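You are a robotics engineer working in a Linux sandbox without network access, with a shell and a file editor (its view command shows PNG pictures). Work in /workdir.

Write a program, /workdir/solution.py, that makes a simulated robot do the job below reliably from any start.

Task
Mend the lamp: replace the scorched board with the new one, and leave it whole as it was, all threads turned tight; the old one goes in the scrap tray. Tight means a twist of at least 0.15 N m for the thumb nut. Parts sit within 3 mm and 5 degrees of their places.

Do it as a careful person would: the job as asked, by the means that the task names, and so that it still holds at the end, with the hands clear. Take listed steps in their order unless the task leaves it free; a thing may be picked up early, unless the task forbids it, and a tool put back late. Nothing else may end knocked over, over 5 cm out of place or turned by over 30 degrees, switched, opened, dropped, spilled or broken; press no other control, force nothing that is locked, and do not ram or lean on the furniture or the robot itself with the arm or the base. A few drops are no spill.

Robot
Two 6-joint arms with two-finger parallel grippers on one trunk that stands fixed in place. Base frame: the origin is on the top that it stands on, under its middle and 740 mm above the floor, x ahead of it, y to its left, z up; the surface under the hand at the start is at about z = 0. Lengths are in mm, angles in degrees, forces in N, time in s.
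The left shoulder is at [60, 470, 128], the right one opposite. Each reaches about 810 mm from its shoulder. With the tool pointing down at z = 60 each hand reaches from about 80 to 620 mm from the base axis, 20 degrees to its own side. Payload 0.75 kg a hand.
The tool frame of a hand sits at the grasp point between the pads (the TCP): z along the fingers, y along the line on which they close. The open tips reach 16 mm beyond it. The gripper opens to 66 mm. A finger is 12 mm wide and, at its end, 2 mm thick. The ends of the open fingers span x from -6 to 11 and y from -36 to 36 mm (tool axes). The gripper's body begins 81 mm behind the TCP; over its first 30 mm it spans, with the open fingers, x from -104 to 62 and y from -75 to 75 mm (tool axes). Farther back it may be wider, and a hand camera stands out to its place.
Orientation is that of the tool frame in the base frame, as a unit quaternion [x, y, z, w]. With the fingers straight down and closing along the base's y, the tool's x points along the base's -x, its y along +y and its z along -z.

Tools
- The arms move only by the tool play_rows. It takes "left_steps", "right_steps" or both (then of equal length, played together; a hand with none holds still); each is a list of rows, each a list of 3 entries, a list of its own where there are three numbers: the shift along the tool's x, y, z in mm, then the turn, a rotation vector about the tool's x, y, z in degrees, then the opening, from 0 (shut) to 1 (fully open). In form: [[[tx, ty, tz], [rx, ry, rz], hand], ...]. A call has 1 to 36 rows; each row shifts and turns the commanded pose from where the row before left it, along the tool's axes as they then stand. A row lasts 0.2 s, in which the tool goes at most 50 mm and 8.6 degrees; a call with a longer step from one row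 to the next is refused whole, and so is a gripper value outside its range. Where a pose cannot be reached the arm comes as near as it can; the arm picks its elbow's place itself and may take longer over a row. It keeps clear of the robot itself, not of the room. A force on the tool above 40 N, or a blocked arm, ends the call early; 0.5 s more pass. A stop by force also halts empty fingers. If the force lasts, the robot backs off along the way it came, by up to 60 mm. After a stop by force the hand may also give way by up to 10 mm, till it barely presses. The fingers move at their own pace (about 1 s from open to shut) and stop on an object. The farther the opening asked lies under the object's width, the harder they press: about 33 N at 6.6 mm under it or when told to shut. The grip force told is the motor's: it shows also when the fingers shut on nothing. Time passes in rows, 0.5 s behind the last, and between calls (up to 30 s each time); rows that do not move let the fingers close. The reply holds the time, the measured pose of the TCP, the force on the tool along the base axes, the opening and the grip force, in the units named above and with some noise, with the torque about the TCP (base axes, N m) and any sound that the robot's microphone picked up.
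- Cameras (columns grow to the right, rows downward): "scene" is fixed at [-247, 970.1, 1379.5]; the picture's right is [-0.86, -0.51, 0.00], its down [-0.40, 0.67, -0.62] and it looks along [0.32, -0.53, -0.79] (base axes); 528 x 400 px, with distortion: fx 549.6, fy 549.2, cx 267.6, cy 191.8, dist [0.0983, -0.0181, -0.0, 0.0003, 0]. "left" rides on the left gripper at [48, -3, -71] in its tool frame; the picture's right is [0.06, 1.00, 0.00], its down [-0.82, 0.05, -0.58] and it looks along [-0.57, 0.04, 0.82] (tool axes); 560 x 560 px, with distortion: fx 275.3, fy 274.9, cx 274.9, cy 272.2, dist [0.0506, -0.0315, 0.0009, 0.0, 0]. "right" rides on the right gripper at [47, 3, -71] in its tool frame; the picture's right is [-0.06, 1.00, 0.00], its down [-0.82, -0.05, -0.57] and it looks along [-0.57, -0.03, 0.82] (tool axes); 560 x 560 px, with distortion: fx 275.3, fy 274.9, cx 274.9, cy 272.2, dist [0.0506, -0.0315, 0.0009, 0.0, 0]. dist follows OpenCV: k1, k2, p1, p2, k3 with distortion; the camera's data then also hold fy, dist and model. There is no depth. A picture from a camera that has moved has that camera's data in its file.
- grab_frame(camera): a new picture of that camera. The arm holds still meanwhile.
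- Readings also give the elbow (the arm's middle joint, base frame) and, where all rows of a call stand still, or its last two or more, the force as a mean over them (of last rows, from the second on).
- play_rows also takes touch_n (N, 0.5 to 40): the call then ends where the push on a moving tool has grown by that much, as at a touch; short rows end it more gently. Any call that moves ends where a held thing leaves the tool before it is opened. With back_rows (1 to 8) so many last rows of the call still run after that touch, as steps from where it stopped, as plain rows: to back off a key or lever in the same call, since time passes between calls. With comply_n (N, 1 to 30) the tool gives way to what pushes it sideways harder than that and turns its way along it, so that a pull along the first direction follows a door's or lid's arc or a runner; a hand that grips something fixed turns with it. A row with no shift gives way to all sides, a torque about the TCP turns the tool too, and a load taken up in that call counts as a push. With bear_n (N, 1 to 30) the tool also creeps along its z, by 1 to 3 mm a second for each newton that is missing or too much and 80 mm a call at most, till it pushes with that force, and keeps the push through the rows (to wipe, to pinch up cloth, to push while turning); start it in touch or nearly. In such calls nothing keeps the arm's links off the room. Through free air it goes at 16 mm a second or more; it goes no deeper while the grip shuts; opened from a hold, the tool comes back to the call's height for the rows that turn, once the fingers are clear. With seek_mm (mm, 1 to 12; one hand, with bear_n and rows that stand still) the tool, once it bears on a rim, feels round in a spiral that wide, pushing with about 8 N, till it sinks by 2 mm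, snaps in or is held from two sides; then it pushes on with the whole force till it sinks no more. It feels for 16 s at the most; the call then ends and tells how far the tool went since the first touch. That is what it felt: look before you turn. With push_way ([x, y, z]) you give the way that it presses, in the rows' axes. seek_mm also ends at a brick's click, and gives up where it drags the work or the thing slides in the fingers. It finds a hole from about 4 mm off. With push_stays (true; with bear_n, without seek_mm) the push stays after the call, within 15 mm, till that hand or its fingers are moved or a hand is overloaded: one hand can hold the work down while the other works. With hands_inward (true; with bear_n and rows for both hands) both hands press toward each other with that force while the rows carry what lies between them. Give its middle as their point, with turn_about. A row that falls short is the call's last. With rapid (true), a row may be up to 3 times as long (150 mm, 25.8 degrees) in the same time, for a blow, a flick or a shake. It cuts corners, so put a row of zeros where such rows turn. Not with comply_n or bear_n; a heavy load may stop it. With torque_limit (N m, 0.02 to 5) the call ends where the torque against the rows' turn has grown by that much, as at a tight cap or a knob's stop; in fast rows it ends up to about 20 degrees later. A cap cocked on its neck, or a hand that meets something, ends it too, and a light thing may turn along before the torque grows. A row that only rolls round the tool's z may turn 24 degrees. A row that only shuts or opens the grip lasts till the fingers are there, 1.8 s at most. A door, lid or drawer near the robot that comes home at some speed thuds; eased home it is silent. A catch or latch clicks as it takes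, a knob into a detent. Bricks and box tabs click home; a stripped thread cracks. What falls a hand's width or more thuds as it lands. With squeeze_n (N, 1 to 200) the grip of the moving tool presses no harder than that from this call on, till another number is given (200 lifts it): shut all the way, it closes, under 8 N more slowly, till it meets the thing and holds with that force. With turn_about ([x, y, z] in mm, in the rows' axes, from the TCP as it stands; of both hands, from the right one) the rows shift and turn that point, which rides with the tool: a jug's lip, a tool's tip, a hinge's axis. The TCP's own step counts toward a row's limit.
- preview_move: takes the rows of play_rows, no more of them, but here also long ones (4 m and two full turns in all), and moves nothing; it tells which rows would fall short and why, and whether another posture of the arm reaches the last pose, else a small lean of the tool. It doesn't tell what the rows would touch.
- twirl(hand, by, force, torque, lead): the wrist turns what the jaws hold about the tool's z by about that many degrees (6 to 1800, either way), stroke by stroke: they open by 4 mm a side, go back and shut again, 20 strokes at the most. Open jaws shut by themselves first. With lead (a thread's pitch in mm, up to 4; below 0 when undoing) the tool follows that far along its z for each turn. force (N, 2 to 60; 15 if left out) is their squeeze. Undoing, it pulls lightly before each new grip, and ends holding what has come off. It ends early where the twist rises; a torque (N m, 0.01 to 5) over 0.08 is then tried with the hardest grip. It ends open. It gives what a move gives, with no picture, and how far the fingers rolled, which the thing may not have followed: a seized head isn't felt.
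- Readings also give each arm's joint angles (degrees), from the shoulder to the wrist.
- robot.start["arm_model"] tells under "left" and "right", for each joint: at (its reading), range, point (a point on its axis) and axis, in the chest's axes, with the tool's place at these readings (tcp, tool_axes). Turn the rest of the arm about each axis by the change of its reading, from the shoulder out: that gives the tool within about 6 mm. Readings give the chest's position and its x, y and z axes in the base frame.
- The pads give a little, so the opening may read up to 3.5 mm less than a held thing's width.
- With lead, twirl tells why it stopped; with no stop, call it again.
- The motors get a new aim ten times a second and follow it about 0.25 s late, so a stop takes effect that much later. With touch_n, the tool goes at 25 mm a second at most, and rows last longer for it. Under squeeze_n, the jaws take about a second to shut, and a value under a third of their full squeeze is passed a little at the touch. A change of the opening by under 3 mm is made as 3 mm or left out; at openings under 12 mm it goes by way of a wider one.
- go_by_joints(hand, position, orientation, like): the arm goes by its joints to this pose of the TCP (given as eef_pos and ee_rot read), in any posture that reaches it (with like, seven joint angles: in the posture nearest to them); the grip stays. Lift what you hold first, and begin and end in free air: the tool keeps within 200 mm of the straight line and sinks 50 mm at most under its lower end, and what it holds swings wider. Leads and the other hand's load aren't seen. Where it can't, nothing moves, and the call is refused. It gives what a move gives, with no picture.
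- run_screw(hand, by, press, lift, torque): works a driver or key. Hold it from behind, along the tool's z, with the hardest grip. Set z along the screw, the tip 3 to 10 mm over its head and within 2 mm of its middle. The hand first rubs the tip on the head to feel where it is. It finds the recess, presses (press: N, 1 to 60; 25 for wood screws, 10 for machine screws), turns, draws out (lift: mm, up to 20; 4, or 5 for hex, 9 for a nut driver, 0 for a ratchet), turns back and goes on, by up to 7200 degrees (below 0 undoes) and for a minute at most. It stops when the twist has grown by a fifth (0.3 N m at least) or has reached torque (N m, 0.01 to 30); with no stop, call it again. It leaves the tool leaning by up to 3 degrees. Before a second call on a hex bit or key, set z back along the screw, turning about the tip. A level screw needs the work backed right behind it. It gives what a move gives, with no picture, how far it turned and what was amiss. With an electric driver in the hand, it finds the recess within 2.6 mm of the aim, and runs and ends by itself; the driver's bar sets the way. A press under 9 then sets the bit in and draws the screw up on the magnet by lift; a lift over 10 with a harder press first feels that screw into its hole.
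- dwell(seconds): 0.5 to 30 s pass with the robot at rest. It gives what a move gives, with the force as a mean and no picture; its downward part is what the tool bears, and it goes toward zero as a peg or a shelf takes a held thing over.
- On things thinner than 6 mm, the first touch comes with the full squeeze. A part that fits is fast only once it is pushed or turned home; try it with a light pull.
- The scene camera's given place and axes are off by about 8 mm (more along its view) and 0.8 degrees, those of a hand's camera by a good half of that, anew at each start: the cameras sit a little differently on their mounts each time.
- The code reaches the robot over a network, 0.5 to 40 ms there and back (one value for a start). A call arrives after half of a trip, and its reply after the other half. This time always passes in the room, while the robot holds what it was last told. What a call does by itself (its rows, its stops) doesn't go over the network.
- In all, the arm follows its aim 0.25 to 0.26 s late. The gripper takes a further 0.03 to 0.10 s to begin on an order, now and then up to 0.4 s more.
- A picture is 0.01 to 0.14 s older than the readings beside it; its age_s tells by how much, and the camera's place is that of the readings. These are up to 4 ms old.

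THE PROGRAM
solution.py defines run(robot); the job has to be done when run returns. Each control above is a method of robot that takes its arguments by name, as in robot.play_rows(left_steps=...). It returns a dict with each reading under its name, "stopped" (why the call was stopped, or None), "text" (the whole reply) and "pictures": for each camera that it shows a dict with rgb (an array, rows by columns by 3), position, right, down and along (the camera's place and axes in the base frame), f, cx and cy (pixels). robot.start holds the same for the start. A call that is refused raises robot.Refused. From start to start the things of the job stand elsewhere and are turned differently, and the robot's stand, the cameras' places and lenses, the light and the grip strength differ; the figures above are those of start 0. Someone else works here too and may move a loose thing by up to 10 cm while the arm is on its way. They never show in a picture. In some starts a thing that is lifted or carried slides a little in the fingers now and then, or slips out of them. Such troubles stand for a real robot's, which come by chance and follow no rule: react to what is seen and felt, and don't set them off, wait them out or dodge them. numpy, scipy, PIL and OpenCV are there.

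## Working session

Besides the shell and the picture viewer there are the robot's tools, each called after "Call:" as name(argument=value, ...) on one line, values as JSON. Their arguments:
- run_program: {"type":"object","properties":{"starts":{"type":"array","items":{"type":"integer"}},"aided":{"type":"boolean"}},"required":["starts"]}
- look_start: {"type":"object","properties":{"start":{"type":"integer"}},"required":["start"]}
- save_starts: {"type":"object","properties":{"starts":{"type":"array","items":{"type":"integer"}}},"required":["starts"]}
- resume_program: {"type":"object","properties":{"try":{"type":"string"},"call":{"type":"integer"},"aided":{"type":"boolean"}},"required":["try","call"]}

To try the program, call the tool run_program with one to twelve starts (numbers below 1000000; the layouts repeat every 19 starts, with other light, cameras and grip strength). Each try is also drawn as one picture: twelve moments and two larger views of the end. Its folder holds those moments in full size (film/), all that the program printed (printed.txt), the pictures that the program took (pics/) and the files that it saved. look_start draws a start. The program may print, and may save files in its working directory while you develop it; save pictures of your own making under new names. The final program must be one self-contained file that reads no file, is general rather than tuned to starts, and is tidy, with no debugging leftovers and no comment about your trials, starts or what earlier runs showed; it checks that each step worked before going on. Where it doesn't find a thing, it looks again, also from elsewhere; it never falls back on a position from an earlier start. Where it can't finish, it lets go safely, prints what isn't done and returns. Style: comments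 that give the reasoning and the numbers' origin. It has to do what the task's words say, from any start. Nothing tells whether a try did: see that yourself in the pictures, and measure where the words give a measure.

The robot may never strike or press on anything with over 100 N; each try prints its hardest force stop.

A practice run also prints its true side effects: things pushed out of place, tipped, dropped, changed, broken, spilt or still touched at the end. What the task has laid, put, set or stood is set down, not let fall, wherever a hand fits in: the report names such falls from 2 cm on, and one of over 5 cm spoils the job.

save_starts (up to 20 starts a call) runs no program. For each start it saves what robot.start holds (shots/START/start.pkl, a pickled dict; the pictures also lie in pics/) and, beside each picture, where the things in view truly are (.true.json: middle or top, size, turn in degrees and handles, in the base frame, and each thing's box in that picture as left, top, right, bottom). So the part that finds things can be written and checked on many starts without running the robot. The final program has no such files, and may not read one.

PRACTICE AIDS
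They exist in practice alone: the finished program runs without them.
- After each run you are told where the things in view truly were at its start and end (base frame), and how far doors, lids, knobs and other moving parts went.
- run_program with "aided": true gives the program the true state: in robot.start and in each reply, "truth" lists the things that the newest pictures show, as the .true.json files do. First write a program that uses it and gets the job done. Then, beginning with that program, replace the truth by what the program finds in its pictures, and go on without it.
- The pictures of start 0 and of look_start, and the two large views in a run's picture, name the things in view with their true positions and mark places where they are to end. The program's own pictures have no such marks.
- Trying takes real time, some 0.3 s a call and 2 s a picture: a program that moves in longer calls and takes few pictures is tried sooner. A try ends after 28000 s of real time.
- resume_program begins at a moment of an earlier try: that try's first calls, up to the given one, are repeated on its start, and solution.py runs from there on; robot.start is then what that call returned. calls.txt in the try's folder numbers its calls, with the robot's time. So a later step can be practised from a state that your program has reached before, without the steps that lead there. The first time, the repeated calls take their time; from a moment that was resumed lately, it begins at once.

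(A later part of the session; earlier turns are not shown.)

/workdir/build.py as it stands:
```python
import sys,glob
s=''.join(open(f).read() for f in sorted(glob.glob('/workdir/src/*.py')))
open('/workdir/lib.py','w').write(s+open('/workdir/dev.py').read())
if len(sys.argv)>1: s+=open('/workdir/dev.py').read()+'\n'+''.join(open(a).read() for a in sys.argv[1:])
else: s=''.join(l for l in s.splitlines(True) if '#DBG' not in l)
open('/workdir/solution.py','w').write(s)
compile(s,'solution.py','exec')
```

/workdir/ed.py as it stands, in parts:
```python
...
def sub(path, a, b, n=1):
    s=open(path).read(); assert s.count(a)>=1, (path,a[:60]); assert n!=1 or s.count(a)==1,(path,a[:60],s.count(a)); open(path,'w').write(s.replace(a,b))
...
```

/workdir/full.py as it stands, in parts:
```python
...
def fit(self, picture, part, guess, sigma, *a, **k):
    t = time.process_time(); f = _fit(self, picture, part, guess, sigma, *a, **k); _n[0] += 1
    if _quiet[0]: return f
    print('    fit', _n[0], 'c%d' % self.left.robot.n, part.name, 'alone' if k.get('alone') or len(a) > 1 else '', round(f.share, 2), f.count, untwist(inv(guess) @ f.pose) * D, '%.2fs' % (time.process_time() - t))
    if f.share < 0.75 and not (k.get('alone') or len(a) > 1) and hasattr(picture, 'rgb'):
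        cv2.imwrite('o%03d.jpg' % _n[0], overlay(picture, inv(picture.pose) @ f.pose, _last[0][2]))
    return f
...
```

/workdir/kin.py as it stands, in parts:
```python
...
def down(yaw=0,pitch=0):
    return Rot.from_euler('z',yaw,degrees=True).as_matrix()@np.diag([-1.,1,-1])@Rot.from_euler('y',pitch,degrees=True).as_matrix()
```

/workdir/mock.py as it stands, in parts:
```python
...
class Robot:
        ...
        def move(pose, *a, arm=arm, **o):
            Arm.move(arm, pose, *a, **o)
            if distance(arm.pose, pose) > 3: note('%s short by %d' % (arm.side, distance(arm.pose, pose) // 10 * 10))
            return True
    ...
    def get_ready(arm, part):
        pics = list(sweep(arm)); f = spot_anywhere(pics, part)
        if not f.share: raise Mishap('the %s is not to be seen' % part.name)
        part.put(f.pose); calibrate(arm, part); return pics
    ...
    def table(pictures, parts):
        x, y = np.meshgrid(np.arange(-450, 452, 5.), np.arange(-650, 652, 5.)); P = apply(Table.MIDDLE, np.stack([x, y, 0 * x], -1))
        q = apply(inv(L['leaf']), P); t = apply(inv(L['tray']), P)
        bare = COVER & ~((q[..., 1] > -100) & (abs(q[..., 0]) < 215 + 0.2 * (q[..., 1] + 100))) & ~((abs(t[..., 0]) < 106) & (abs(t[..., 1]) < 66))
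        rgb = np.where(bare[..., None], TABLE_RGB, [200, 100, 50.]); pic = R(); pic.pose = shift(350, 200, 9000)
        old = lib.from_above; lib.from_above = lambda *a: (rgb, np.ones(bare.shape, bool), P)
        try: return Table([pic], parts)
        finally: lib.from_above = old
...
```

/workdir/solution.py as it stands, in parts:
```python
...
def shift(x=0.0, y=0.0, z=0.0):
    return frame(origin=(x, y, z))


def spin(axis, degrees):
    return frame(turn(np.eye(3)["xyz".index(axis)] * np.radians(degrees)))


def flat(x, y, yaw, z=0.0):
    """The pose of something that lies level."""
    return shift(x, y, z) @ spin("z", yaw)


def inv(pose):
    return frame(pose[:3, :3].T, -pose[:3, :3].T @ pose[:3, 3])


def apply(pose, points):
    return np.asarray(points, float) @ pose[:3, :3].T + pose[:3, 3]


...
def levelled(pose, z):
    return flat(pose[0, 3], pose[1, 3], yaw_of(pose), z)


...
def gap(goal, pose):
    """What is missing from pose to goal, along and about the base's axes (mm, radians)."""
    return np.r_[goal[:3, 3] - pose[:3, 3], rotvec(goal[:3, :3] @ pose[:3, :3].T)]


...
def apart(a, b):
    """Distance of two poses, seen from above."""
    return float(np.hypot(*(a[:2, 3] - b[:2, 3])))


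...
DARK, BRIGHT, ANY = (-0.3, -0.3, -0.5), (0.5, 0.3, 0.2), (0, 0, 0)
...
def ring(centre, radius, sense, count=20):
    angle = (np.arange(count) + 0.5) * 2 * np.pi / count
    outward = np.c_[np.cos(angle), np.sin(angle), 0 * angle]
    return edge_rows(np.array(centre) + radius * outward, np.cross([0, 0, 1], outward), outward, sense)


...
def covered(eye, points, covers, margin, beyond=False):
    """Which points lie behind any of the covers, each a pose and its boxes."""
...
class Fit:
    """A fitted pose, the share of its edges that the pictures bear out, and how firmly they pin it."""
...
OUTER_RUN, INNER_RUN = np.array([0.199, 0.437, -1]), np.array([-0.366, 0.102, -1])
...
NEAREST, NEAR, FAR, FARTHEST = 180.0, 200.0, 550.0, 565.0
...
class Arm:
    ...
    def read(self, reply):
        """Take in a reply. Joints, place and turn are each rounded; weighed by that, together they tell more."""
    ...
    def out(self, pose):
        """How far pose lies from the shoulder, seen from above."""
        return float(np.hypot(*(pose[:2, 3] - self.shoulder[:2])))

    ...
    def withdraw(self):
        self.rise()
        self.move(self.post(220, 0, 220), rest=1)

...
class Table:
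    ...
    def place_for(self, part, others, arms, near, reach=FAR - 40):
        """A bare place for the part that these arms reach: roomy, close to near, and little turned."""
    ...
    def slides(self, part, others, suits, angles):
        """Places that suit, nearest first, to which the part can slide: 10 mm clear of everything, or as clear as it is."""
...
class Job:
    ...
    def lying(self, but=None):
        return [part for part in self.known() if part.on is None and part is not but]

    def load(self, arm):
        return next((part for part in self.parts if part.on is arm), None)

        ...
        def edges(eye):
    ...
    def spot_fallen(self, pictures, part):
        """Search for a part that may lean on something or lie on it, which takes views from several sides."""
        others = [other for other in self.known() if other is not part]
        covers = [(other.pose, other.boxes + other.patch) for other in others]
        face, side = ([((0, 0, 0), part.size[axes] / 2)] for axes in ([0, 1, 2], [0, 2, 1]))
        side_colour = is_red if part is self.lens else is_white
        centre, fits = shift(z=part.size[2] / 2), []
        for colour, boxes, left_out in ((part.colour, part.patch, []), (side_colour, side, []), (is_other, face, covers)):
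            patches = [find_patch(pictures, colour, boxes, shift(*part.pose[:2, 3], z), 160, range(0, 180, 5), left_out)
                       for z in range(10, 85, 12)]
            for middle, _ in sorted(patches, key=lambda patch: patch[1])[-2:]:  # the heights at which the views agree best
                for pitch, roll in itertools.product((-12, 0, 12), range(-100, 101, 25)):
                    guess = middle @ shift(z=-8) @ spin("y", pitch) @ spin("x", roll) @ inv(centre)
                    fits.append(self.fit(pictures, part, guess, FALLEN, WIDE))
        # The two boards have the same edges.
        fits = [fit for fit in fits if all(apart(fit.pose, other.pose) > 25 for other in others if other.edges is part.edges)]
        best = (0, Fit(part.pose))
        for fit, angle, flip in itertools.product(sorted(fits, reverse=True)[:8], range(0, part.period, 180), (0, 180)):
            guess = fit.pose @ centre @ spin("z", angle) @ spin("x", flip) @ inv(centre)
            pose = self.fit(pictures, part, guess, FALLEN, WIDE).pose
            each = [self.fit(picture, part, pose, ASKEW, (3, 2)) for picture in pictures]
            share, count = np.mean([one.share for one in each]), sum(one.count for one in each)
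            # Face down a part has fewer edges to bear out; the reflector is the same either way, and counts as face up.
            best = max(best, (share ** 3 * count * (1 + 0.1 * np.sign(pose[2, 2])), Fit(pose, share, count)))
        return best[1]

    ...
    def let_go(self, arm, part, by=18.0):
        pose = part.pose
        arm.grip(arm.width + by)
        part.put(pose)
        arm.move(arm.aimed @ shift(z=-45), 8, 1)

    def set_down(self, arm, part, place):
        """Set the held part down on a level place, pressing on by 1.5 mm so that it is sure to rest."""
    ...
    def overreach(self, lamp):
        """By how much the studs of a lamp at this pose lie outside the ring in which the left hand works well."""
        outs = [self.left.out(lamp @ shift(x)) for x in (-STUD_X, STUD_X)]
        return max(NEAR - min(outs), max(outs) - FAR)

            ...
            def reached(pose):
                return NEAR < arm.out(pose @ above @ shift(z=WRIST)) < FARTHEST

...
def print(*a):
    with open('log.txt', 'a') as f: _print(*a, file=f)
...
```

```bash
cd /workdir && sed -n 391,800p src/f_job.py
```

```text
        return True

    def turn_over(self, arm, part):
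        """Turn a part end over end. Held lightly by its far end it swings down; held hard it swings on with the hand."""
        self.approach(arm, part)
        place = max((levelled(part.pose, 0) @ spin("z", angle) for angle in (0, 180)), key=lambda pose: arm.out(pose @ shift(1)))
        length = part.size[0]

        def go(end, z, lean):
            arm.move(place @ shift(end * (length / 2 - 14), 0, z) @ spin("y", -lean) @ DOWN, 12, 2)

        arm.travel(place @ shift(length / 2 - 14, 0, GRIP_Z) @ DOWN)
        try:
            arm.grip(0, 8, squeeze_n=3)  # bears the weight, but not its moment
            go(0, length + 20, -25)
        finally:
            arm.grip(0, 3, squeeze_n=200)
        for z, lean in ((length + 20, 45), (length / 2, 45), (GRIP_Z, 0)):  # the table turns it the rest of the way
            go(-1, z, lean)
        self.let_go(arm, part)
        part.put(place)

    def put_right(self, arm, part):
        """Lay a part that is held askew on bare table. The hand leans by 45 degrees at most; from there it rolls flat."""
        roll = np.degrees(np.arctan2(*inv(part.local)[1:3, 2] * [1, -1]))
        face_down = abs(roll) > 135
        place = self.table.place_for(part, self.lying(), [arm], arm.pose, FAR - 40 - face_down * part.size[0] / 2)
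        poses = []
        for angle in (0, 180):
            pose = place @ spin("z", angle) @ spin("x", np.clip(wrap(roll - 180 * face_down), -45, 45) - roll)
            points = np.vstack([part.corners(), apply(inv(part.local), hand_points(OPEN))])
            poses.append(shift(z=1 - apply(pose, points)[:, 2].min()) @ pose)
        poses = [pose for pose in poses if self.has_room(arm, part, pose, inv(part.local), 0)] or poses
        pose = poses[arm.handiest([pose @ inv(part.local) for pose in poses])]
        arm.travel(raised(pose @ inv(part.local), TRAVEL_Z + 40))
        arm.move(shift(z=-2) @ pose @ inv(part.local), 8, 1)
        self.let_go(arm, part, OPEN)  # half open, the fingers would jam it between them
        part.put(levelled(pose, part.size[2] * face_down) @ spin("x", 180 * face_down))
        if face_down:
            self.turn_over(arm, part)

    def hold(self, arm, part):
        """Get the part into the hand, by its middle and squarely."""
        for _ in range(4):
            if part.on is not arm:
                grip = self.approach(arm, part)
                arm.settle(part.pose @ grip, 0.7, 1.0, part.size[0] / 2, 4)
                self.shut_on(arm, part.name, part.width(grip))
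                if not self.lift(arm, part):
                    raise Mishap("the %s does not come off" % part.name)
            if tilt_of(part.local @ DOWN) < 6 and abs(part.local[0, 3]) < 12:
                return self.check_load(arm, part)
            self.put_right(arm, part)
        raise Mishap("the %s cannot be gripped squarely" % part.name)

    def lower(self, arm, part, place, heights, stride, slack):
        """Lower the held part to these heights over place, and see at each that nothing holds either end up."""
        for height in heights:
            arm.move(shift(z=height) @ place @ inv(part.local), stride, 1)
            self.check_load(arm, part)
            ends = apply(part.pose, np.outer([-0.4, 0.4], [part.size[0], 0, 0]))
            print("lower", part.name, height, ends[:, 2] - place[2, 3], gap(shift(z=max(height, 0)) @ place, part.pose) * D)  #DBG
            if ends[:, 2].max() - place[2, 3] > max(height, 0) + slack:
                return False
        return True

    def let_go(self, arm, part, by=18.0):
        pose = part.pose
        arm.grip(arm.width + by)
        part.put(pose)
        arm.move(arm.aimed @ shift(z=-45), 8, 1)

    def set_down(self, arm, part, place):
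        """Set the held part down on a level place, pressing on by 1.5 mm so that it is sure to rest."""
        places = [place @ spin("z", angle) for angle in range(0, 360, min(part.period, 180))]
        place = places[arm.handiest([place @ inv(part.local) for place in places])]
        arm.travel(shift(z=30) @ place @ inv(part.local))
        self.check_load(arm, part)
        if not self.lower(arm, part, place, (6, -1.5), 4, 4.5):
            self.table.bare &= ~self.table.under(place, part.size, 20)
            raise Mishap("something lies under the " + part.name)
        self.let_go(arm, part)
        part.put(place)
        if not self.see(arm.look(), part):
            raise Mishap("the %s does not lie where it was put" % part.name)

    def lay_aside(self, part, out, bearing):
        """Take a part off the lamp and lay it on the left arm's own side, near a post of that arm."""
        self.hold(self.left, part)
        place = self.table.place_for(part, self.lying() + [self.between], [self.left], self.left.post(out, bearing, 0))
        self.set_down(self.left, part, place)

    def seat(self, part, seat, tips):
        """Put a part over the pins or studs that end at the height tips, down to seat in the case's frame."""
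        arm, case = self.left, self.case
        self.hold(arm, part)
        seats = [seat @ spin("z", angle) for angle in range(0, 360, part.period)]
        seat = seats[arm.handiest([case.pose @ seat @ inv(part.local) for seat in seats])]
        depth = tips - seat[2, 3]

        def over(height):
            return case.pose @ seat @ shift(z=height) @ inv(part.local)

        if part in self.nuts:
            self.sight_past(arm, case, over(0), 14, 0, 31)
        else:
            self.sight_past(arm, case, over(0), -77, 75, TRAVEL_Z - GRIP_Z - seat[2, 3])
        self.check_load(arm, part)
        arm.travel(over(depth + 4))
        self.check_load(arm, part)
        # Any move lands up to 0.8 mm off, which is all the play there is: so the aim is mended again on the tips.
        arm.settle(over(depth + 3), 0.6, 1.0, 0.45 * part.size[0])
        arm.settle(over(depth - 1.5), 0.45, 2.0, 0.45 * part.size[0], 4)
        # A nut that stands on the stud's chamfer is only 2.4 mm too high.
        heights, slack = ((-1.5,), 1.5) if part in self.nuts else ((depth - 8.5, -1.5), 4.3)
        if not self.lower(arm, part, case.pose @ seat, heights, 2, slack):
            raise Mishap("the %s does not go on" % part.name)
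        self.let_go(arm, part)
        part.put(case.pose @ seat, case)
        picture = arm.look()
        if not (self.see(picture, case) and self.see(picture, part) and apart(part.local, seat) < 2.5):
            part.put(part.pose)
            raise Mishap("the %s does not sit in its place" % part.name)
        part.local = seat

    # ------------------------------------------------------------ the nuts

    def regrip(self, nut, roll, ahead=0.0):
        """Open, roll the wrist back, and shut on the nut again where the camera now shows it.

        The pads' middle lies 2 mm off the wrist's axis; gripped there (ahead), the nut bears a harder twist."""
        arm = self.left
        arm.grip(CLEAR_OF_NUT)
        arm.roll(roll)
        nut.put(flat(*nut.pose[:2, 3], yaw_of(arm.pose) + 180, nut.pose[2, 3]), self.case)  # it is round: any axes will do
        if not self.see(arm.look(), nut):
            raise Mishap("the %s is not between the fingers" % nut.name)
        arm.settle(nut.pose @ shift(ahead, 0, GRIP_Z) @ DOWN, 0.9, 1.5, 5, 3)
        self.shut_on(arm, nut.name, 22)
        print("regrip", round(nut.local[2, 3], 1), arm.width, gap(nut.pose @ shift(0, 0, GRIP_Z) @ DOWN, arm.pose)[:3])  #DBG

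    def wind(self, nut, roll, **options):
        """Turn the gripped nut till the wrist reads roll, and count the turn. False if it was stopped early."""
        before = self.left.joints[5]
        done = self.left.roll(roll, **options)
        self.wound[nut] += before - (roll if done else self.left.joints[5])
        nut.put(levelled(self.left.pose @ DOWN, nut.pose[2, 3]), self.case)  # the lamp may have crept with the hand
        return done

    def undo(self, nut):
        """Turn a nut off. Once free it may topple off the stud, so it is lifted without being let go."""
        arm = self.left
        self.approach(arm, nut)
        self.regrip(nut, 0, 2.0)
        self.wind(nut, 40, step=7)
        for _ in range(12):
            self.regrip(nut, -STROKE)
            self.wind(nut, STROKE)
            if self.wound[nut] < 0 and self.lift(arm, nut):
                return
        raise Mishap("the %s does not come off" % nut.name)

    def take_off(self, nut):
        if nut.on is self.case:
            self.bring_within_reach()
            self.undo(nut)
        self.lay_aside(nut, 270, -10)

    def is_tight(self, nut):
        """Turn on in small steps, till the twist reads twice the 0.15 N m asked or sags because the pads slip.

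        Once home the nut stiffens by about 0.017 N m a degree. The wrist's friction and the noise add up to
        0.07 N m to a reading, so 0.23 twice running is enough too."""
        arm = self.left
        self.regrip(nut, arm.joints[5] if arm.joints[5] > -100 else 0, 2.0)
        twists = [0.0]
        for _ in range(12):
            arm.roll(arm.aim[5] - 3, rest=4)
            twists.append(arm.reply["left_wrist_torque"][2])
            print("   tw", twists[-1], "lag", round(arm.joints[5] - arm.command[5], 2), "at", round(arm.joints[5], 1), arm.width, arm.reply["left_grasp_force"], arm.reply["left_ft_force"])  #DBG
            if twists[-1] >= 0.3 or max(twists) > max(0.2, twists[-1] + 0.07):
                break
        print("twists", twists, arm.width)  #DBG
        return twists[-1] >= 0.3 or np.minimum(twists[1:], twists[:-1]).max() >= 0.23

    def put_on(self, nut):
        arm, seat = self.left, self.seats[nut]
        if nut.on is not self.case:
            self.seat(nut, raised(seat, NUT_LOOSE), STUD_TOP)
            self.wound[nut] = 0.0
        self.approach(arm, nut)
        for _ in range(16):
            self.regrip(nut, STROKE)
            if nut.local[2, 3] > NUT_LOOSE - 1.5:  # a light push lets the thread catch
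                arm.move(shift(z=-1.5) @ arm.aimed)
            # A stop comes 0.25 s late, so the strokes that may bring the nut home go slowly.
            if not self.wind(nut, -STROKE, step=23 if self.wound[nut] < THREAD - 400 else 7, torque_limit=0.15):
                arm.grip(CLEAR_OF_NUT)
                arm.anchor()
                if self.is_tight(nut):
                    break
        else:
            raise Mishap("the %s does not get tight" % nut.name)
        arm.grip(CLEAR_OF_NUT)
        arm.rise()
        print("wound", self.wound[nut], nut.local[2, 3])  #DBG
        if self.wound[nut] < THREAD - 360 and nut.local[2, 3] > NUT_HOME + 1:
            self.undo(nut)
            raise Mishap("the %s binds before it is home" % nut.name)
        nut.local = seat

    # ------------------------------------------------------------ the lamp as a whole

    def slide(self, arm, above, place):
        """Take the closed lamp by lens and reflector, from above a point of it, and slide it over the table to place."""
        case = self.case
        self.hand_over(arm)
        grips = [above @ spin("z", angle) @ DOWN for angle in (0, 180)]
        grip = grips[arm.handiest([case.pose @ grip for grip in grips])]
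        arm.grip(OPEN, 0)
        for attempt in range(5):  # it pivots between the narrow pads, so it may need a second grip
            self.find(arm, case, lambda: shift(z=55) @ case.pose @ grip)
            if apart(case.pose, place) < 8 + 2 * attempt and abs(wrap(yaw_of(case.pose) - yaw_of(place))) < 4 + attempt:
                return self.hand_over(self.left)
            arm.move(case.pose @ grip, 10, 1)
            self.shut_on(arm, "lamp", self.lens.size[1])
            try:
                arm.drag(place @ grip)
            finally:
                case.put(levelled(arm.pose @ inv(grip), 0))
                arm.grip(OPEN)
        raise Mishap("the lamp does not slide")

    def overreach(self, lamp):
        """By how much the studs of a lamp at this pose lie outside the ring in which the left hand works well."""
        outs = [self.left.out(lamp @ shift(x)) for x in (-STUD_X, STUD_X)]
        return max(NEAR - min(outs), max(outs) - FAR)

    def plan_slide(self):
        """An arm, its hold on the lamp and the nearest place that will do; if no hold lasts that far, one on the way."""
        lamp = self.case.pose
        for goal, lean, arm, along in itertools.product((-20, self.overreach(lamp) - 40), (0, -25, 25),
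                                                        (self.left, self.right), (0, -45, 45)):
            above = shift(along, 0, NUT_HOME) @ spin("y", lean)

            def reached(pose):
                return NEAR < arm.out(pose @ above @ shift(z=WRIST)) < FARTHEST

            if reached(lamp):
                for place in self.table.slides(self.case, self.lying(self.case),
                                               lambda pose: self.overreach(pose) < goal and reached(pose), range(-30, 31, 10)):
                    print("slide", arm.side, goal, lean, along, untwist(lamp) * D, untwist(place) * D)  #DBG
                    return arm, above, place
        raise Mishap("the lamp cannot be brought within reach")

    def bring_within_reach(self):
        while self.overreach(self.case.pose) > 0 and len(self.slides) < 8:
            arm, above, place = self.plan_slide()
            self.slides.append((arm, above, self.case.pose))
            self.slide(arm, above, place)
            if self.overreach(self.case.pose) <= 0:
                self.calibrate(self.left, self.case)

    def slide_back(self):
        while self.slides:
            self.slide(*self.slides[-1])
            self.slides.pop()

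    # ------------------------------------------------------------ the boards

    def pass_on(self, arm, board):
        """Lay a board where the other arm reaches it too."""
        self.hand_over(arm)
        self.hold(arm, board)
        arms = [self.left, self.right]
        self.set_down(arm, board, self.table.place_for(board, self.lying(), arms, self.between.pose, FARTHEST - 10))

    def is_scrapped(self):
        corners = apply(inv(self.tray.pose) @ self.old.pose, self.old.corners())
        return (abs(corners) < self.tray.size * [0.5, 0.5, 1.5]).all()

    def scrap(self):
        """Lay the old board in the tray: by the left hand if that reaches it, else by the right."""
        arm, old, tray = self.left, self.old, self.tray
        if tray.local is None or old.on is self.right or arm.out(tray.pose) > FAR - 10:
            if old.on is arm or (old.on is not self.right and self.right.out(old.pose) > FARTHEST):
                self.pass_on(arm, old)
            arm = self.right
        if old.on is not arm:
            self.hand_over(arm)
            if self.is_scrapped() and not self.grips(arm, old, old.pose):  # it has slipped in, close to a wall
                return
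        self.hold(arm, old)
        places = [spin("z", angle) @ shift(z=TRAY_FLOOR) for angle in (0, 180)]
        place = places[arm.handiest([tray.pose @ place @ inv(old.local) for place in places])]
        self.sight_past(arm, tray, tray.pose @ place @ inv(old.local), -70, 60, 110)
        self.set_down(arm, old, tray.pose @ place)
        if not self.is_scrapped():
            raise Mishap("the %s is not in the tray" % old.name)

    def fetch_new(self):
        """Have the right arm pass the new board over, if only that one reaches it."""
        new = self.new
        if new.on is self.right or (new.on is None and self.left.out(new.pose) > max(FARTHEST, self.right.out(new.pose))):
            self.pass_on(self.right, new)
        self.hand_over(self.left)

    def make_room(self):
        """The lamp may have to slide through the middle, and the old board changes hands there."""
        self.fetch_new()
        if self.new.on is self.left or apart(self.new.pose, self.between.pose) < 170:
            self.lay_aside(self.new, 240, 55)

    def fit_new(self):
        self.fetch_new()
        self.seat(self.new, self.seats[self.new], PIN_TOP)

    def finish(self):
        self.left.grip(OPEN)
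        if not self.see(self.view(self.left, self.case.pose, 200, 0), self.case):
            self.search(self.left, self.case)
        self.left.withdraw()

    # ------------------------------------------------------------ the order of work

    def steps(self):
        first, second = self.nuts
        return [("find the lamp and the new board", self.survey),
                ("make room in the middle of the table", self.make_room),
                ("take off the first nut", lambda: self.take_off(first)),
                ("take off the second nut", lambda: self.take_off(second)),
                ("take off the lens", lambda: self.lay_aside(self.lens, 420, 0)),
                ("take off the reflector", lambda: self.lay_aside(self.reflector, 360, 25)),
                ("lay the scorched board in the scrap tray", self.scrap),
                ("fit the new board", self.fit_new),
                ("put back the reflector", lambda: self.seat(self.reflector, self.seats[self.reflector], STUD_TOP)),
                ("put back the lens", lambda: self.seat(self.lens, self.seats[self.lens], STUD_TOP)),
                ("turn the first nut tight", lambda: self.put_on(first)),
                ("turn the second nut tight", lambda: self.put_on(second)),
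                ("slide the lamp back to its place", self.slide_back),
                ("look the lamp over", self.finish)]

    def recover(self, afresh):
        """After a mishap: note what has left the fingers, and lift the hands clear. Afresh, also lay down their loads."""
        for arm in (self.left, self.right):
            load = self.load(arm)
            with contextlib.suppress(Mishap):  # the next try begins by rising too
                arm.anchor()
                if load:
                    arm.grip(0)
                    if arm.width < load.width(inv(load.local)) - 5:
                        load.put(levelled(load.pose, 0))
                    elif afresh:
                        self.put_right(arm, load)
                if not self.load(arm):
                    arm.grip(max(arm.width + 12, CLEAR_OF_NUT))
                arm.rise()

    def give_up(self):
        """Put down what the hands hold, if need be by touch alone, and take them away."""
        for arm in (self.left, self.right):
            with contextlib.suppress(Mishap):
                if self.load(arm):
                    self.set_down(arm, self.load(arm), self.table.place_for(self.load(arm), self.lying(), [arm], arm.pose))
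            with contextlib.suppress(Mishap):
                if self.load(arm):
                    arm.move(levelled(self.load(arm).pose, -2) @ inv(self.load(arm).local), 4, touch_n=15)
                    self.let_go(arm, self.load(arm))
                arm.withdraw()


def run(robot):
    job = Job(robot)
    steps = job.steps()
    mishaps = 0
    while steps and mishaps < 8:
        name, step = steps[0]
        try:
            step()
            steps, mishaps = steps[1:], 0
        except Mishap as mishap:
            print("Could not %s: %s." % (name, mishap))
            mishaps += 1
            job.recover(afresh=mishaps % 3 == 0)
    if steps:
        job.give_up()
        print("Not done: " + "; ".join(name for name, _ in steps) + ".")
    else:
        print("The lamp is mended.")
```

```bash
cd /workdir && python3 build.py && python3 - <<'E'
import ast,re,collections
s=open('solution.py').read()
t=ast.parse(s)
names=collections.Counter(re.findall(r'[A-Za-z_]\w*',re.sub(r'""".*?"""','',re.sub(r'#.*','',s),flags=re.S)))
defs=set()
for n in ast.walk(t):
    if isinstance(n,(ast.FunctionDef,ast.ClassDef)): defs.add(n.name)
    if isinstance(n,ast.Name) and isinstance(n.ctx,ast.Store): defs.add(n.id)
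    if isinstance(n,ast.Attribute) and isinstance(n.ctx,ast.Store): defs.add(n.attr)
    if isinstance(n,ast.arg): defs.add(n.arg)
    if isinstance(n,ast.alias): defs.add(n.asname or n.name)
print('once:',[d for d in defs if names[d]<2])
# unused locals / args
for f in ast.walk(t):
    if isinstance(f,ast.FunctionDef):
        st={n.id for n in ast.walk(f) if isinstance(n,ast.Name) and isinstance(n.ctx,ast.Store)}|{a.arg for a in f.args.args}
        ld={n.id for n in ast.walk(f) if isinstance(n,ast.Name) and isinstance(n.ctx,ast.Load)}
        u=st-ld-{'_','self'}
        if u: print(f.name,u)
# undefined globals
import builtins
allnames=defs|set(dir(builtins))
print('undefined:',{n.id for n in ast.walk(t) if isinstance(n,ast.Name) and isinstance(n.ctx,ast.Load)}-allnames-{h.name for h in ast.walk(t) if isinstance(h,ast.ExceptHandler)})
print(len(s.splitlines()),max(len(l) for l in s.splitlines()))
E
grep -nE "print\(|open\(|truth|DBG|start [0-9]|trial|layout|\brun [0-9]" solution.py; awk 'length>130' solution.py | wc -l; awk 'length>120' solution.py | wc -l
```

```text
once: ['run', '__lt__']
nut_edges {'eye'}
board_edges {'eye'}
reflector_edges {'eye'}
undefined: set()
1681 132
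1674:            print("Could not %s: %s." % (name, mishap))
1679:        print("Not done: " + "; ".join(name for name, _ in steps) + ".")
1681:        print("The lamp is mended.")
4
24
```

```bash
cd /workdir && cat dev.py full.py lg.py; ls runs | tail -20
```

```text
# ======================= practice harness (never in the final program)
import pickle, os, time
np.set_printoptions(precision=2, suppress=True, linewidth=200)
_print = print
def print(*a):
    with open('log.txt', 'a') as f: _print(*a, file=f)
if __name__ == 'lib': print = _print
D = np.array([1, 1, 1, 57.3, 57.3, 57.3])
_n = [0]
def overlay(picture, seen, edges, k=2):
    im = cv2.resize(picture.rgb[:, :, ::-1], None, fx=k, fy=k, interpolation=cv2.INTER_CUBIC)
    pts, px, nrm, w = measure_edges(picture, seen, edges(inv(seen)[:3, 3]), 2)
    if len(pts):
        u = picture.pixel(apply(seen, pts[:, :3])); g = (abs(((px - u) * nrm).sum(1)) < 1) & (w > .25)
        for a, b in zip(u, g):
            cv2.circle(im, tuple(int(v) for v in np.round(((a + .5) * k - .5) * 8)), 9, (0, 255, 0) if b else (255, 0, 255), -1, cv2.LINE_AA, 3)
    return im
class Spy:
    def __init__(s, robot):
        s._r = robot; s.start = robot.start; s.Refused = robot.Refused; s.n = 0; s.truth = robot.start.get('truth'); s.t = 0
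    def __getattr__(s, name):
        f = getattr(s._r, name)
        def g(**kw):
            r = f(**kw); s.n += 1; s.t = r.get('time', s.t)
            if r.get('truth'): s.truth = r['truth']
            if r.get('stopped') or name not in ('play_rows', 'grab_frame', 'dwell', 'go_by_joints'):
                print('  [call %d %s t=%.0f]' % (s.n, name, s.t), {k: v for k, v in kw.items() if 'steps' not in k}, ' / '.join(l for l in r['text'].split('\n') if not l.startswith(('left_', 'right_', 'chest', 'time', 'left joints', 'right joints'))))
            for l in r['text'].split('\n'):
                if 'sound' in l or 'heard' in l: print('  [call %d]' % s.n, l)
            return r
        return g
def truth(robot, *names):
    for t in robot.truth or []:
        if 'centre' in t and any(n in t['name'] for n in names): print('   truth', t['name'], t['centre'], t['yaw'], t['tilt'], t['size'] if 'scorch' in t['name'] else '')
def checkpoint(robot, name, state):
    class P(pickle.Pickler):
        def persistent_id(s, o):
            if o is robot: return 'robot'
            if isinstance(o, type) or type(o).__name__ == 'function':
                if globals().get(getattr(o, '__name__', '')) is o and getattr(o, '__module__', None) == Arm.__module__: return 'g:' + o.__name__
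            return None
    with open('ck_%s.pkl' % name, 'wb') as f: P(f).dump((robot.n, state))
    print('CHECKPOINT', name, 'call', robot.n, 't', robot.t)
def restore(robot, path):
    class U(pickle.Unpickler):
        def persistent_load(s, i): return robot if i == 'robot' else globals()[i[2:]]
    robot.n, state = U(open(path, 'rb')).load()
    fresh = dict(old=board_askew, new=board_askew, reflector=reflector_askew, lens=lens_edges)
    for p in state.parts + [getattr(state, 'between', state.case)]: p.edges_askew = None; p.views = getattr(p, 'views', [])
    for k, v in fresh.items(): getattr(state, k).edges_askew = v
    return state

if __name__ != 'lib':
    _look = Arm.look
    def look(self):
        p = _look(self)
        with open('looks.pkl', 'ab') as f: pickle.dump((self.robot.n, self.side, p.pose, p.hand, p.width, p.joints, self.robot.truth), f)
        return p
    Arm.look = look
def looks(run):
    import json, glob
    out = []
    with open(run + '/looks.pkl', 'rb') as f:
        while True:
            try: out.append(pickle.load(f))
            except EOFError: break
    files = sorted(glob.glob(run + '/pics/*.png'), key=lambda n: int(os.path.basename(n).split('_')[0]))
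    files = [n for n in files if not n.endswith('scene.png')][-len(out):]
    res = []
    for n, (k, side, pose, hand, width, joints, tr) in zip(files, out):
        d = json.load(open(n[:-3] + 'json')); d['rgb'] = cv2.imread(n)[:, :, ::-1].copy()
        p = Picture(d); p.pose, p.hand, p.width, p.joints, p.truth, p.n, p.file, p.side = pose, hand, width, joints, tr, k, n, side
        p.hidden = finger_mask(p, inv(hand) @ pose, width); res.append(p)
    for side in ('left', 'right'):
        mine = [p for p in res if p.side == side]
        if len(mine) > 1 and abs(mine[0].width - 24) < 4:
            for p in mine: p.balance = balance_of(mine[1])
    return res

# ---- practice wrapper: logs fits, saves overlays of poor ones, checkpoints before each step
_fit_pose = fit_pose; _last = [None]
def fit_pose(sights, *a, **k):
    f = _fit_pose(sights, *a, **k); _last[0] = sights[0]; return f
_fit = Job.fit; _quiet = [False]
def fit(self, picture, part, guess, sigma, *a, **k):
    t = time.process_time(); f = _fit(self, picture, part, guess, sigma, *a, **k); _n[0] += 1
    if _quiet[0]: return f
    print('    fit', _n[0], 'c%d' % self.left.robot.n, part.name, 'alone' if k.get('alone') or len(a) > 1 else '', round(f.share, 2), f.count, untwist(inv(guess) @ f.pose) * D, '%.2fs' % (time.process_time() - t))
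    if f.share < 0.75 and not (k.get('alone') or len(a) > 1) and hasattr(picture, 'rgb'):
        cv2.imwrite('o%03d.jpg' % _n[0], overlay(picture, inv(picture.pose) @ f.pose, _last[0][2]))
    return f
Job.fit = fit
_hunt = Job.hunt
def hunt(self, picture, part, guess, sigma, *a):
    was = _quiet[0]; _quiet[0] = True; t = time.process_time(); f = _hunt(self, picture, part, guess, sigma, *a); _quiet[0] = was
    if was: return f
    print('    fit', _n[0], 'c%d' % self.left.robot.n, part.name, round(f.share, 2), f.count, untwist(inv(guess) @ f.pose) * D, '%.2fs' % (time.process_time() - t))
    if f.share < 0.7: cv2.imwrite('o%03d.jpg' % _n[0], overlay(picture, inv(picture.pose) @ f.pose, _last[0][2]))
    return f
Job.hunt = hunt
_spot = Job.spot
def spot(self, picture, part, around, *a):
    _quiet[0] = True; t = time.process_time(); f = _spot(self, picture, part, around, *a); _quiet[0] = False
    if f.count: print('    spot', _n[0], 'c%d' % self.left.robot.n, part.name, round(f.share, 2), f.count, f.pose[:3, 3], round(yaw_of(f.pose), 1), round(tilt_of(f.pose), 1), '%.2fs' % (time.process_time() - t))
    return f
Job.spot = spot
_sf = Job.spot_fallen
def spot_fallen(self, pictures, part):
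    _quiet[0] = True; t = time.process_time(); f = _sf(self, pictures, part); _quiet[0] = False
    print('    fallen c%d' % self.left.robot.n, part.name, round(f.share, 2), f.count, apply(f.pose, (0, 0, part.size[2] / 2)), round(yaw_of(f.pose), 1), round(tilt_of(f.pose), 1), '%.2fs' % (time.process_time() - t))
    truth(self.left.robot, part.name)
    return f
Job.spot_fallen = spot_fallen
_steps = Job.steps
def steps(self):
    def wrapped(i, name, step):
        def g():
            r = self.left.robot
            print('STEP', i, name, 'call', r.n, 't', round(r.t))
            if not os.path.exists('ck_%d.pkl' % i): checkpoint(r, str(i), self)
            step()
            if i == 0: cv2.imwrite('map.png', np.dstack([self.table.bare * 255, np.clip(self.table.headroom, 0, 255), (self.table.headroom == 0) * 255]).astype(np.uint8)[::-1]); print([(p.name, untwist(p.pose)[[0, 1, 5]] * [1, 1, 57.3]) for p in self.lying()])
        return name, g
    return [wrapped(i, *s) for i, s in enumerate(_steps(self))][FIRST:LAST]
Job.steps = steps
FIRST, LAST, FROM = 0, 99, None
_run = run
def run(robot):
    global Job
    robot = Spy(robot)
    if FROM:
        job = restore(robot, '/workdir/runs/%s/ck_%d.pkl' % (FROM, FIRST))
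        for arm in (job.left, job.right): arm.robot = robot
        Job.__new__ = lambda cls, *a: job; Job.__init__ = lambda s, r: None
    try: _run(robot)
    except Exception:
        import traceback; print(traceback.format_exc()); raise
    print('END call', robot.n, 't', robot.t)
PATCH = None
_restore = restore
def restore(robot, path):
    job = _restore(robot, path)
    if PATCH:
        for arm in (job.left, job.right): arm.robot = robot; arm.read(robot.start)
        PATCH(job)
    return job
# compact log view: lg.py run [from_step]  (fits shown only when poor or moved)
import sys,re
L=open('runs/%s/log.txt'%sys.argv[1]).read().split('\n'); a=int(sys.argv[2]) if len(sys.argv)>2 else 0; b=int(sys.argv[3]) if len(sys.argv)>3 else 99
step=0; rg=[]
for l in L:
    if l.startswith('STEP'): step=int(l.split()[1])
    if not a<=step<=b or l.startswith('CHECK'): continue
    if l.startswith('    fit'):
        m=re.match(r'    fit (\d+) (c\d+) (.*?) +([\d.]+) (\d+) \[(.*)\]',l); v=[abs(float(x)) for x in m[6].split()]
        if 'alone' in l and float(m[4])<0.6: continue
        if float(m[4])>=0.72 and max(v[:3])<2.5 and max(v[3:])<2: continue
        l='  f%s %s %s %s %s [%s]'%(m[1],m[2],m[3],m[4],m[5],' '.join('%.1f'%float(x) for x in m[6].split()))
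    if l.startswith('regrip'): rg.append('/'.join(l.split()[1:3])); continue
    if rg: print('regrips',' '.join(rg)); rg=[]
    if l.startswith('    spot') and step==0 and len(sys.argv)<=2: continue
    print(re.sub(' +',' ',l)[:330])
054_start266
054_start267
054_start268
054_start269
054_start270
054_start271
054_start272
054_start273
055_start271
056_start233
057_start271
058_start16
058_start2
058_start4
058_start7
058_start8
058_start9
059_start16
059_start7
059_start8
```

```bash
cd /workdir && cp -r src old/src_ctx10 && for f in src/*.py; do awk -v f=$f 'length>120 && !/#DBG/ {print f":"NR": "$0}' $f; done; cat ed.py
```

```text
src/b_vision.py:182:     return Fit(pose, float((good @ bearing / (bearing.sum(0) + 1)).min()), int((good & (abs(miss) < 1)).sum()), firmness)
src/c_parts.py:10: POSTS = [((side * x, 0, top / 2), (7, 7, top / 2)) for x, top in ((STUD_X, STUD_TOP), (PIN_X, PIN_TOP)) for side in (-1, 1)]
src/c_parts.py:91:     studs = [ring(tip, 2.15, ANY, 24) for tip in ((-STUD_X, 0, STUD_TOP), (STUD_X, 0, STUD_TOP)) if np.linalg.norm(eye - tip) < 140]
src/c_parts.py:139:     return near, far, back + np.outer(np.linspace(0, 45, 16), OUTER_RUN), far + np.outer(np.linspace(0, 75, 26), INNER_RUN)
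src/d_arm.py:169:         length = max(np.linalg.norm(gap(*ends)[:3]), 4.0 * abs(end - start).max(), 4.0 * np.degrees(np.linalg.norm(gap(*ends)[3:])))
src/e_table.py:62:             merit = np.minimum(margin, 42) - 0.08 * np.linalg.norm(points[:, :2] - near[:2, 3], axis=1) - 0.05 * abs(angle)
src/e_table.py:72:         """Places that suit, nearest first, to which the part can slide: 10 mm clear of everything, or as clear as it is."""
src/e_table.py:79:                 way = [shift(share * x, share * y) @ start @ spin("z", share * angle) for share in np.linspace(0.1, 1, 10)]
src/f_job.py:52:         return [part for part in self.parts if part.local is not None and (part.on is not self.case or self.case.local is not None)]
src/f_job.py:153:         for colour, boxes, left_out in ((part.colour, part.patch, []), (side_colour, side, []), (is_other, face, covers)):
src/f_job.py:156:             for middle, _ in sorted(patches, key=lambda patch: patch[1])[-2:]:  # the heights at which the views agree best
src/f_job.py:161:         fits = [fit for fit in fits if all(apart(fit.pose, other.pose) > 25 for other in others if other.edges is part.edges)]
src/f_job.py:270:             self.get_ready(arm, min(things, key=lambda part: part.local is not None and arm.out(part.pose) > FARTHEST + 50))
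src/f_job.py:308:         return points[:, 2].min() > ground + min(spare, 1) and not covered(apply(hand, (0, 0, -9999)), points, others, spare).any()
src/f_job.py:394:         """Turn a part end over end. Held lightly by its far end it swings down; held hard it swings on with the hand."""
src/f_job.py:396:         place = max((levelled(part.pose, 0) @ spin("z", angle) for angle in (0, 180)), key=lambda pose: arm.out(pose @ shift(1)))
src/f_job.py:414:         """Lay a part that is held askew on bare table. The hand leans by 45 degrees at most; from there it rolls flat."""
src/f_job.py:525:         nut.put(flat(*nut.pose[:2, 3], yaw_of(arm.pose) + 180, nut.pose[2, 3]), self.case)  # it is round: any axes will do
src/f_job.py:605:         """Take the closed lamp by lens and reflector, from above a point of it, and slide it over the table to place."""
src/f_job.py:630:         """An arm, its hold on the lamp and the nearest place that will do; if no hold lasts that far, one on the way."""
src/f_job.py:641:                                                lambda pose: self.overreach(pose) < goal and reached(pose), range(-30, 31, 10)):
src/f_job.py:694:         if new.on is self.right or (new.on is None and self.left.out(new.pose) > max(FARTHEST, self.right.out(new.pose))):
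src/f_job.py:734:         """After a mishap: note what has left the fingers, and lift the hands clear. Afresh, also lay down their loads."""
src/f_job.py:754:                     self.set_down(arm, self.load(arm), self.table.place_for(self.load(arm), self.lying(), [arm], arm.pose))
A,B,C,Dd,E,F=['/workdir/src/'+n for n in ('a_base.py','b_vision.py','c_parts.py','d_arm.py','e_table.py','f_job.py')]
def sub(path, a, b, n=1):
    s=open(path).read(); assert s.count(a)>=1, (path,a[:60]); assert n!=1 or s.count(a)==1,(path,a[:60],s.count(a)); open(path,'w').write(s.replace(a,b))
def between(path, a, b, text):
    s=open(path).read(); i=s.index(a); j=s.index(b,i) if b else len(s); open(path,'w').write(s[:i]+text+s[j:])
```

```bash
cd /workdir && python3 - <<'E'
from ed import *
sub(B,'''    return Fit(pose, float((good @ bearing / (bearing.sum(0) + 1)).min()), int((good & (abs(miss) < 1)).sum()), firmness)''',
'''    share = float((good @ bearing / (bearing.sum(0) + 1)).min())
    return Fit(pose, share, int((good & (abs(miss) < 1)).sum()), firmness)''')
sub(C,'''POSTS = [((side * x, 0, top / 2), (7, 7, top / 2)) for x, top in ((STUD_X, STUD_TOP), (PIN_X, PIN_TOP)) for side in (-1, 1)]''',
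'''POSTS = [((side * x, 0, top / 2), (7, 7, top / 2))
         for x, top in ((STUD_X, STUD_TOP), (PIN_X, PIN_TOP)) for side in (-1, 1)]''')
sub(C,'''    studs = [ring(tip, 2.15, ANY, 24) for tip in ((-STUD_X, 0, STUD_TOP), (STUD_X, 0, STUD_TOP)) if np.linalg.norm(eye - tip) < 140]''',
'''    tips = [(side * STUD_X, 0, STUD_TOP) for side in (-1, 1)]
    studs = [ring(tip, 2.15, ANY, 24) for tip in tips if np.linalg.norm(eye - tip) < 140]''')
sub(C,'''    return near, far, back + np.outer(np.linspace(0, 45, 16), OUTER_RUN), far + np.outer(np.linspace(0, 75, 26), INNER_RUN)''',
'''    outer, inner = back + np.outer(np.linspace(0, 45, 16), OUTER_RUN), far + np.outer(np.linspace(0, 75, 26), INNER_RUN)
    return near, far, outer, inner''')
sub(Dd,'''        length = max(np.linalg.norm(gap(*ends)[:3]), 4.0 * abs(end - start).max(), 4.0 * np.degrees(np.linalg.norm(gap(*ends)[3:])))''',
'''        way = gap(*ends)
        length = max(np.linalg.norm(way[:3]), 4.0 * abs(end - start).max(), 4.0 * np.degrees(np.linalg.norm(way[3:])))''')
sub(E,'''            merit = np.minimum(margin, 42) - 0.08 * np.linalg.norm(points[:, :2] - near[:2, 3], axis=1) - 0.05 * abs(angle)''',
'''            detour = np.linalg.norm(points[:, :2] - near[:2, 3], axis=1)
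            merit = np.minimum(margin, 42) - 0.08 * detour - 0.05 * abs(angle)''')
sub(E,'''"""Places that suit, nearest first, to which the part can slide: 10 mm clear of everything, or as clear as it is."""''',
'''"""Places that suit, nearest first, to which the part can slide: 10 mm clear of all, or as clear as it is."""''')
sub(E,'''                way = [shift(share * x, share * y) @ start @ spin("z", share * angle) for share in np.linspace(0.1, 1, 10)]''',
'''                way = [shift(share * x, share * y) @ start @ spin("z", share * angle)
                       for share in np.linspace(0.1, 1, 10)]''')
sub(F,'''        return [part for part in self.parts if part.local is not None and (part.on is not self.case or self.case.local is not None)]''',
'''        return [part for part in self.parts
                if part.local is not None and (part.on is not self.case or self.case.local is not None)]''')
sub(F,'''        for colour, boxes, left_out in ((part.colour, part.patch, []), (side_colour, side, []), (is_other, face, covers)):''',
'''        looks = ((part.colour, part.patch, []), (side_colour, side, []), (is_other, face, covers))
        for colour, boxes, left_out in looks:''')
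sub(F,'''[-2:]:  # the heights at which the views agree best''','''[-2:]:  # heights at which the views agree best''')
sub(F,'''        # The two boards have the same edges.
        fits = [fit for fit in fits if all(apart(fit.pose, other.pose) > 25 for other in others if other.edges is part.edges)]''',
'''        twins = [other for other in others if other.edges is part.edges]  # the two boards have the same edges
        fits = [fit for fit in fits if all(apart(fit.pose, twin.pose) > 25 for twin in twins)]''')
sub(F,'''            self.get_ready(arm, min(things, key=lambda part: part.local is not None and arm.out(part.pose) > FARTHEST + 50))''',
'''            target = min(things, key=lambda part: part.local is not None and arm.out(part.pose) > FARTHEST + 50)
            self.get_ready(arm, target)''')
sub(F,'''        return points[:, 2].min() > ground + min(spare, 1) and not covered(apply(hand, (0, 0, -9999)), points, others, spare).any()''',
'''        blocked = covered(apply(hand, (0, 0, -9999)), points, others, spare).any()  # on its way in, along its z
        return points[:, 2].min() > ground + min(spare, 1) and not blocked''')
sub(F,'''"""Turn a part end over end. Held lightly by its far end it swings down; held hard it swings on with the hand."""''',
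'''"""Turn a part end over end. Held lightly by its far end it swings down; held hard it follows the hand."""''')
sub(F,'''        place = max((levelled(part.pose, 0) @ spin("z", angle) for angle in (0, 180)), key=lambda pose: arm.out(pose @ shift(1)))''',
'''        places = [levelled(part.pose, 0) @ spin("z", angle) for angle in (0, 180)]
        place = max(places, key=lambda pose: arm.out(pose @ shift(1)))''')
sub(F,'''"""Lay a part that is held askew on bare table. The hand leans by 45 degrees at most; from there it rolls flat."""''',
'''"""Lay a part that is held askew on bare table. The hand leans by up to 45 degrees; then it rolls flat."""''')
sub(F,'''self.case)  # it is round: any axes will do''','''self.case)  # round: any axes will do''')
sub(F,'''"""Take the closed lamp by lens and reflector, from above a point of it, and slide it over the table to place."""''',
'''"""Take the closed lamp by lens and reflector, from above a point of it, and slide it along to place."""''')
sub(F,'''"""An arm, its hold on the lamp and the nearest place that will do; if no hold lasts that far, one on the way."""''',
'''"""An arm, its hold on the lamp and the nearest place that will do, or else one on the way there."""''')
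sub(F,'''            if reached(lamp):
                for place in self.table.slides(self.case, self.lying(self.case),
                                               lambda pose: self.overreach(pose) < goal and reached(pose), range(-30, 31, 10)):''',
'''            def suits(pose):
                return self.overreach(pose) < goal and reached(pose)

            if reached(lamp):
                for place in self.table.slides(self.case, self.lying(self.case), suits, range(-30, 31, 10)):''')
sub(F,'''        if new.on is self.right or (new.on is None and self.left.out(new.pose) > max(FARTHEST, self.right.out(new.pose))):''',
'''        beyond = new.on is None and self.left.out(new.pose) > max(FARTHEST, self.right.out(new.pose))
        if beyond or new.on is self.right:''')
sub(F,'''"""After a mishap: note what has left the fingers, and lift the hands clear. Afresh, also lay down their loads."""''',
'''"""After a mishap: note what has left the fingers and lift the hands clear. Afresh, also lay loads down."""''')
sub(F,'''            with contextlib.suppress(Mishap):
                if self.load(arm):
                    self.set_down(arm, self.load(arm), self.table.place_for(self.load(arm), self.lying(), [arm], arm.pose))
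            with contextlib.suppress(Mishap):
                if self.load(arm):
                    arm.move(levelled(self.load(arm).pose, -2) @ inv(self.load(arm).local), 4, touch_n=15)
                    self.let_go(arm, self.load(arm))
                arm.withdraw()''',
'''            load = self.load(arm)
            with contextlib.suppress(Mishap):
                if load:
                    self.set_down(arm, load, self.table.place_for(load, self.lying(), [arm], arm.pose))
            with contextlib.suppress(Mishap):
                if self.load(arm):
                    arm.move(levelled(load.pose, -2) @ inv(load.local), 4, touch_n=15)
                    self.let_go(arm, load)
                arm.withdraw()''')
E
python3 build.py && awk 'length>120 {print NR": "$0}' solution.py; python3 build.py full.py && timeout 500 python3 mock.py 1000 1006 | tail -8
```

```text
2 ('take off the first nut', '(slide left)') [1001, 1005]
2 ('slide the lamp back to its place', '(slide left)') [1001, 1005]
```

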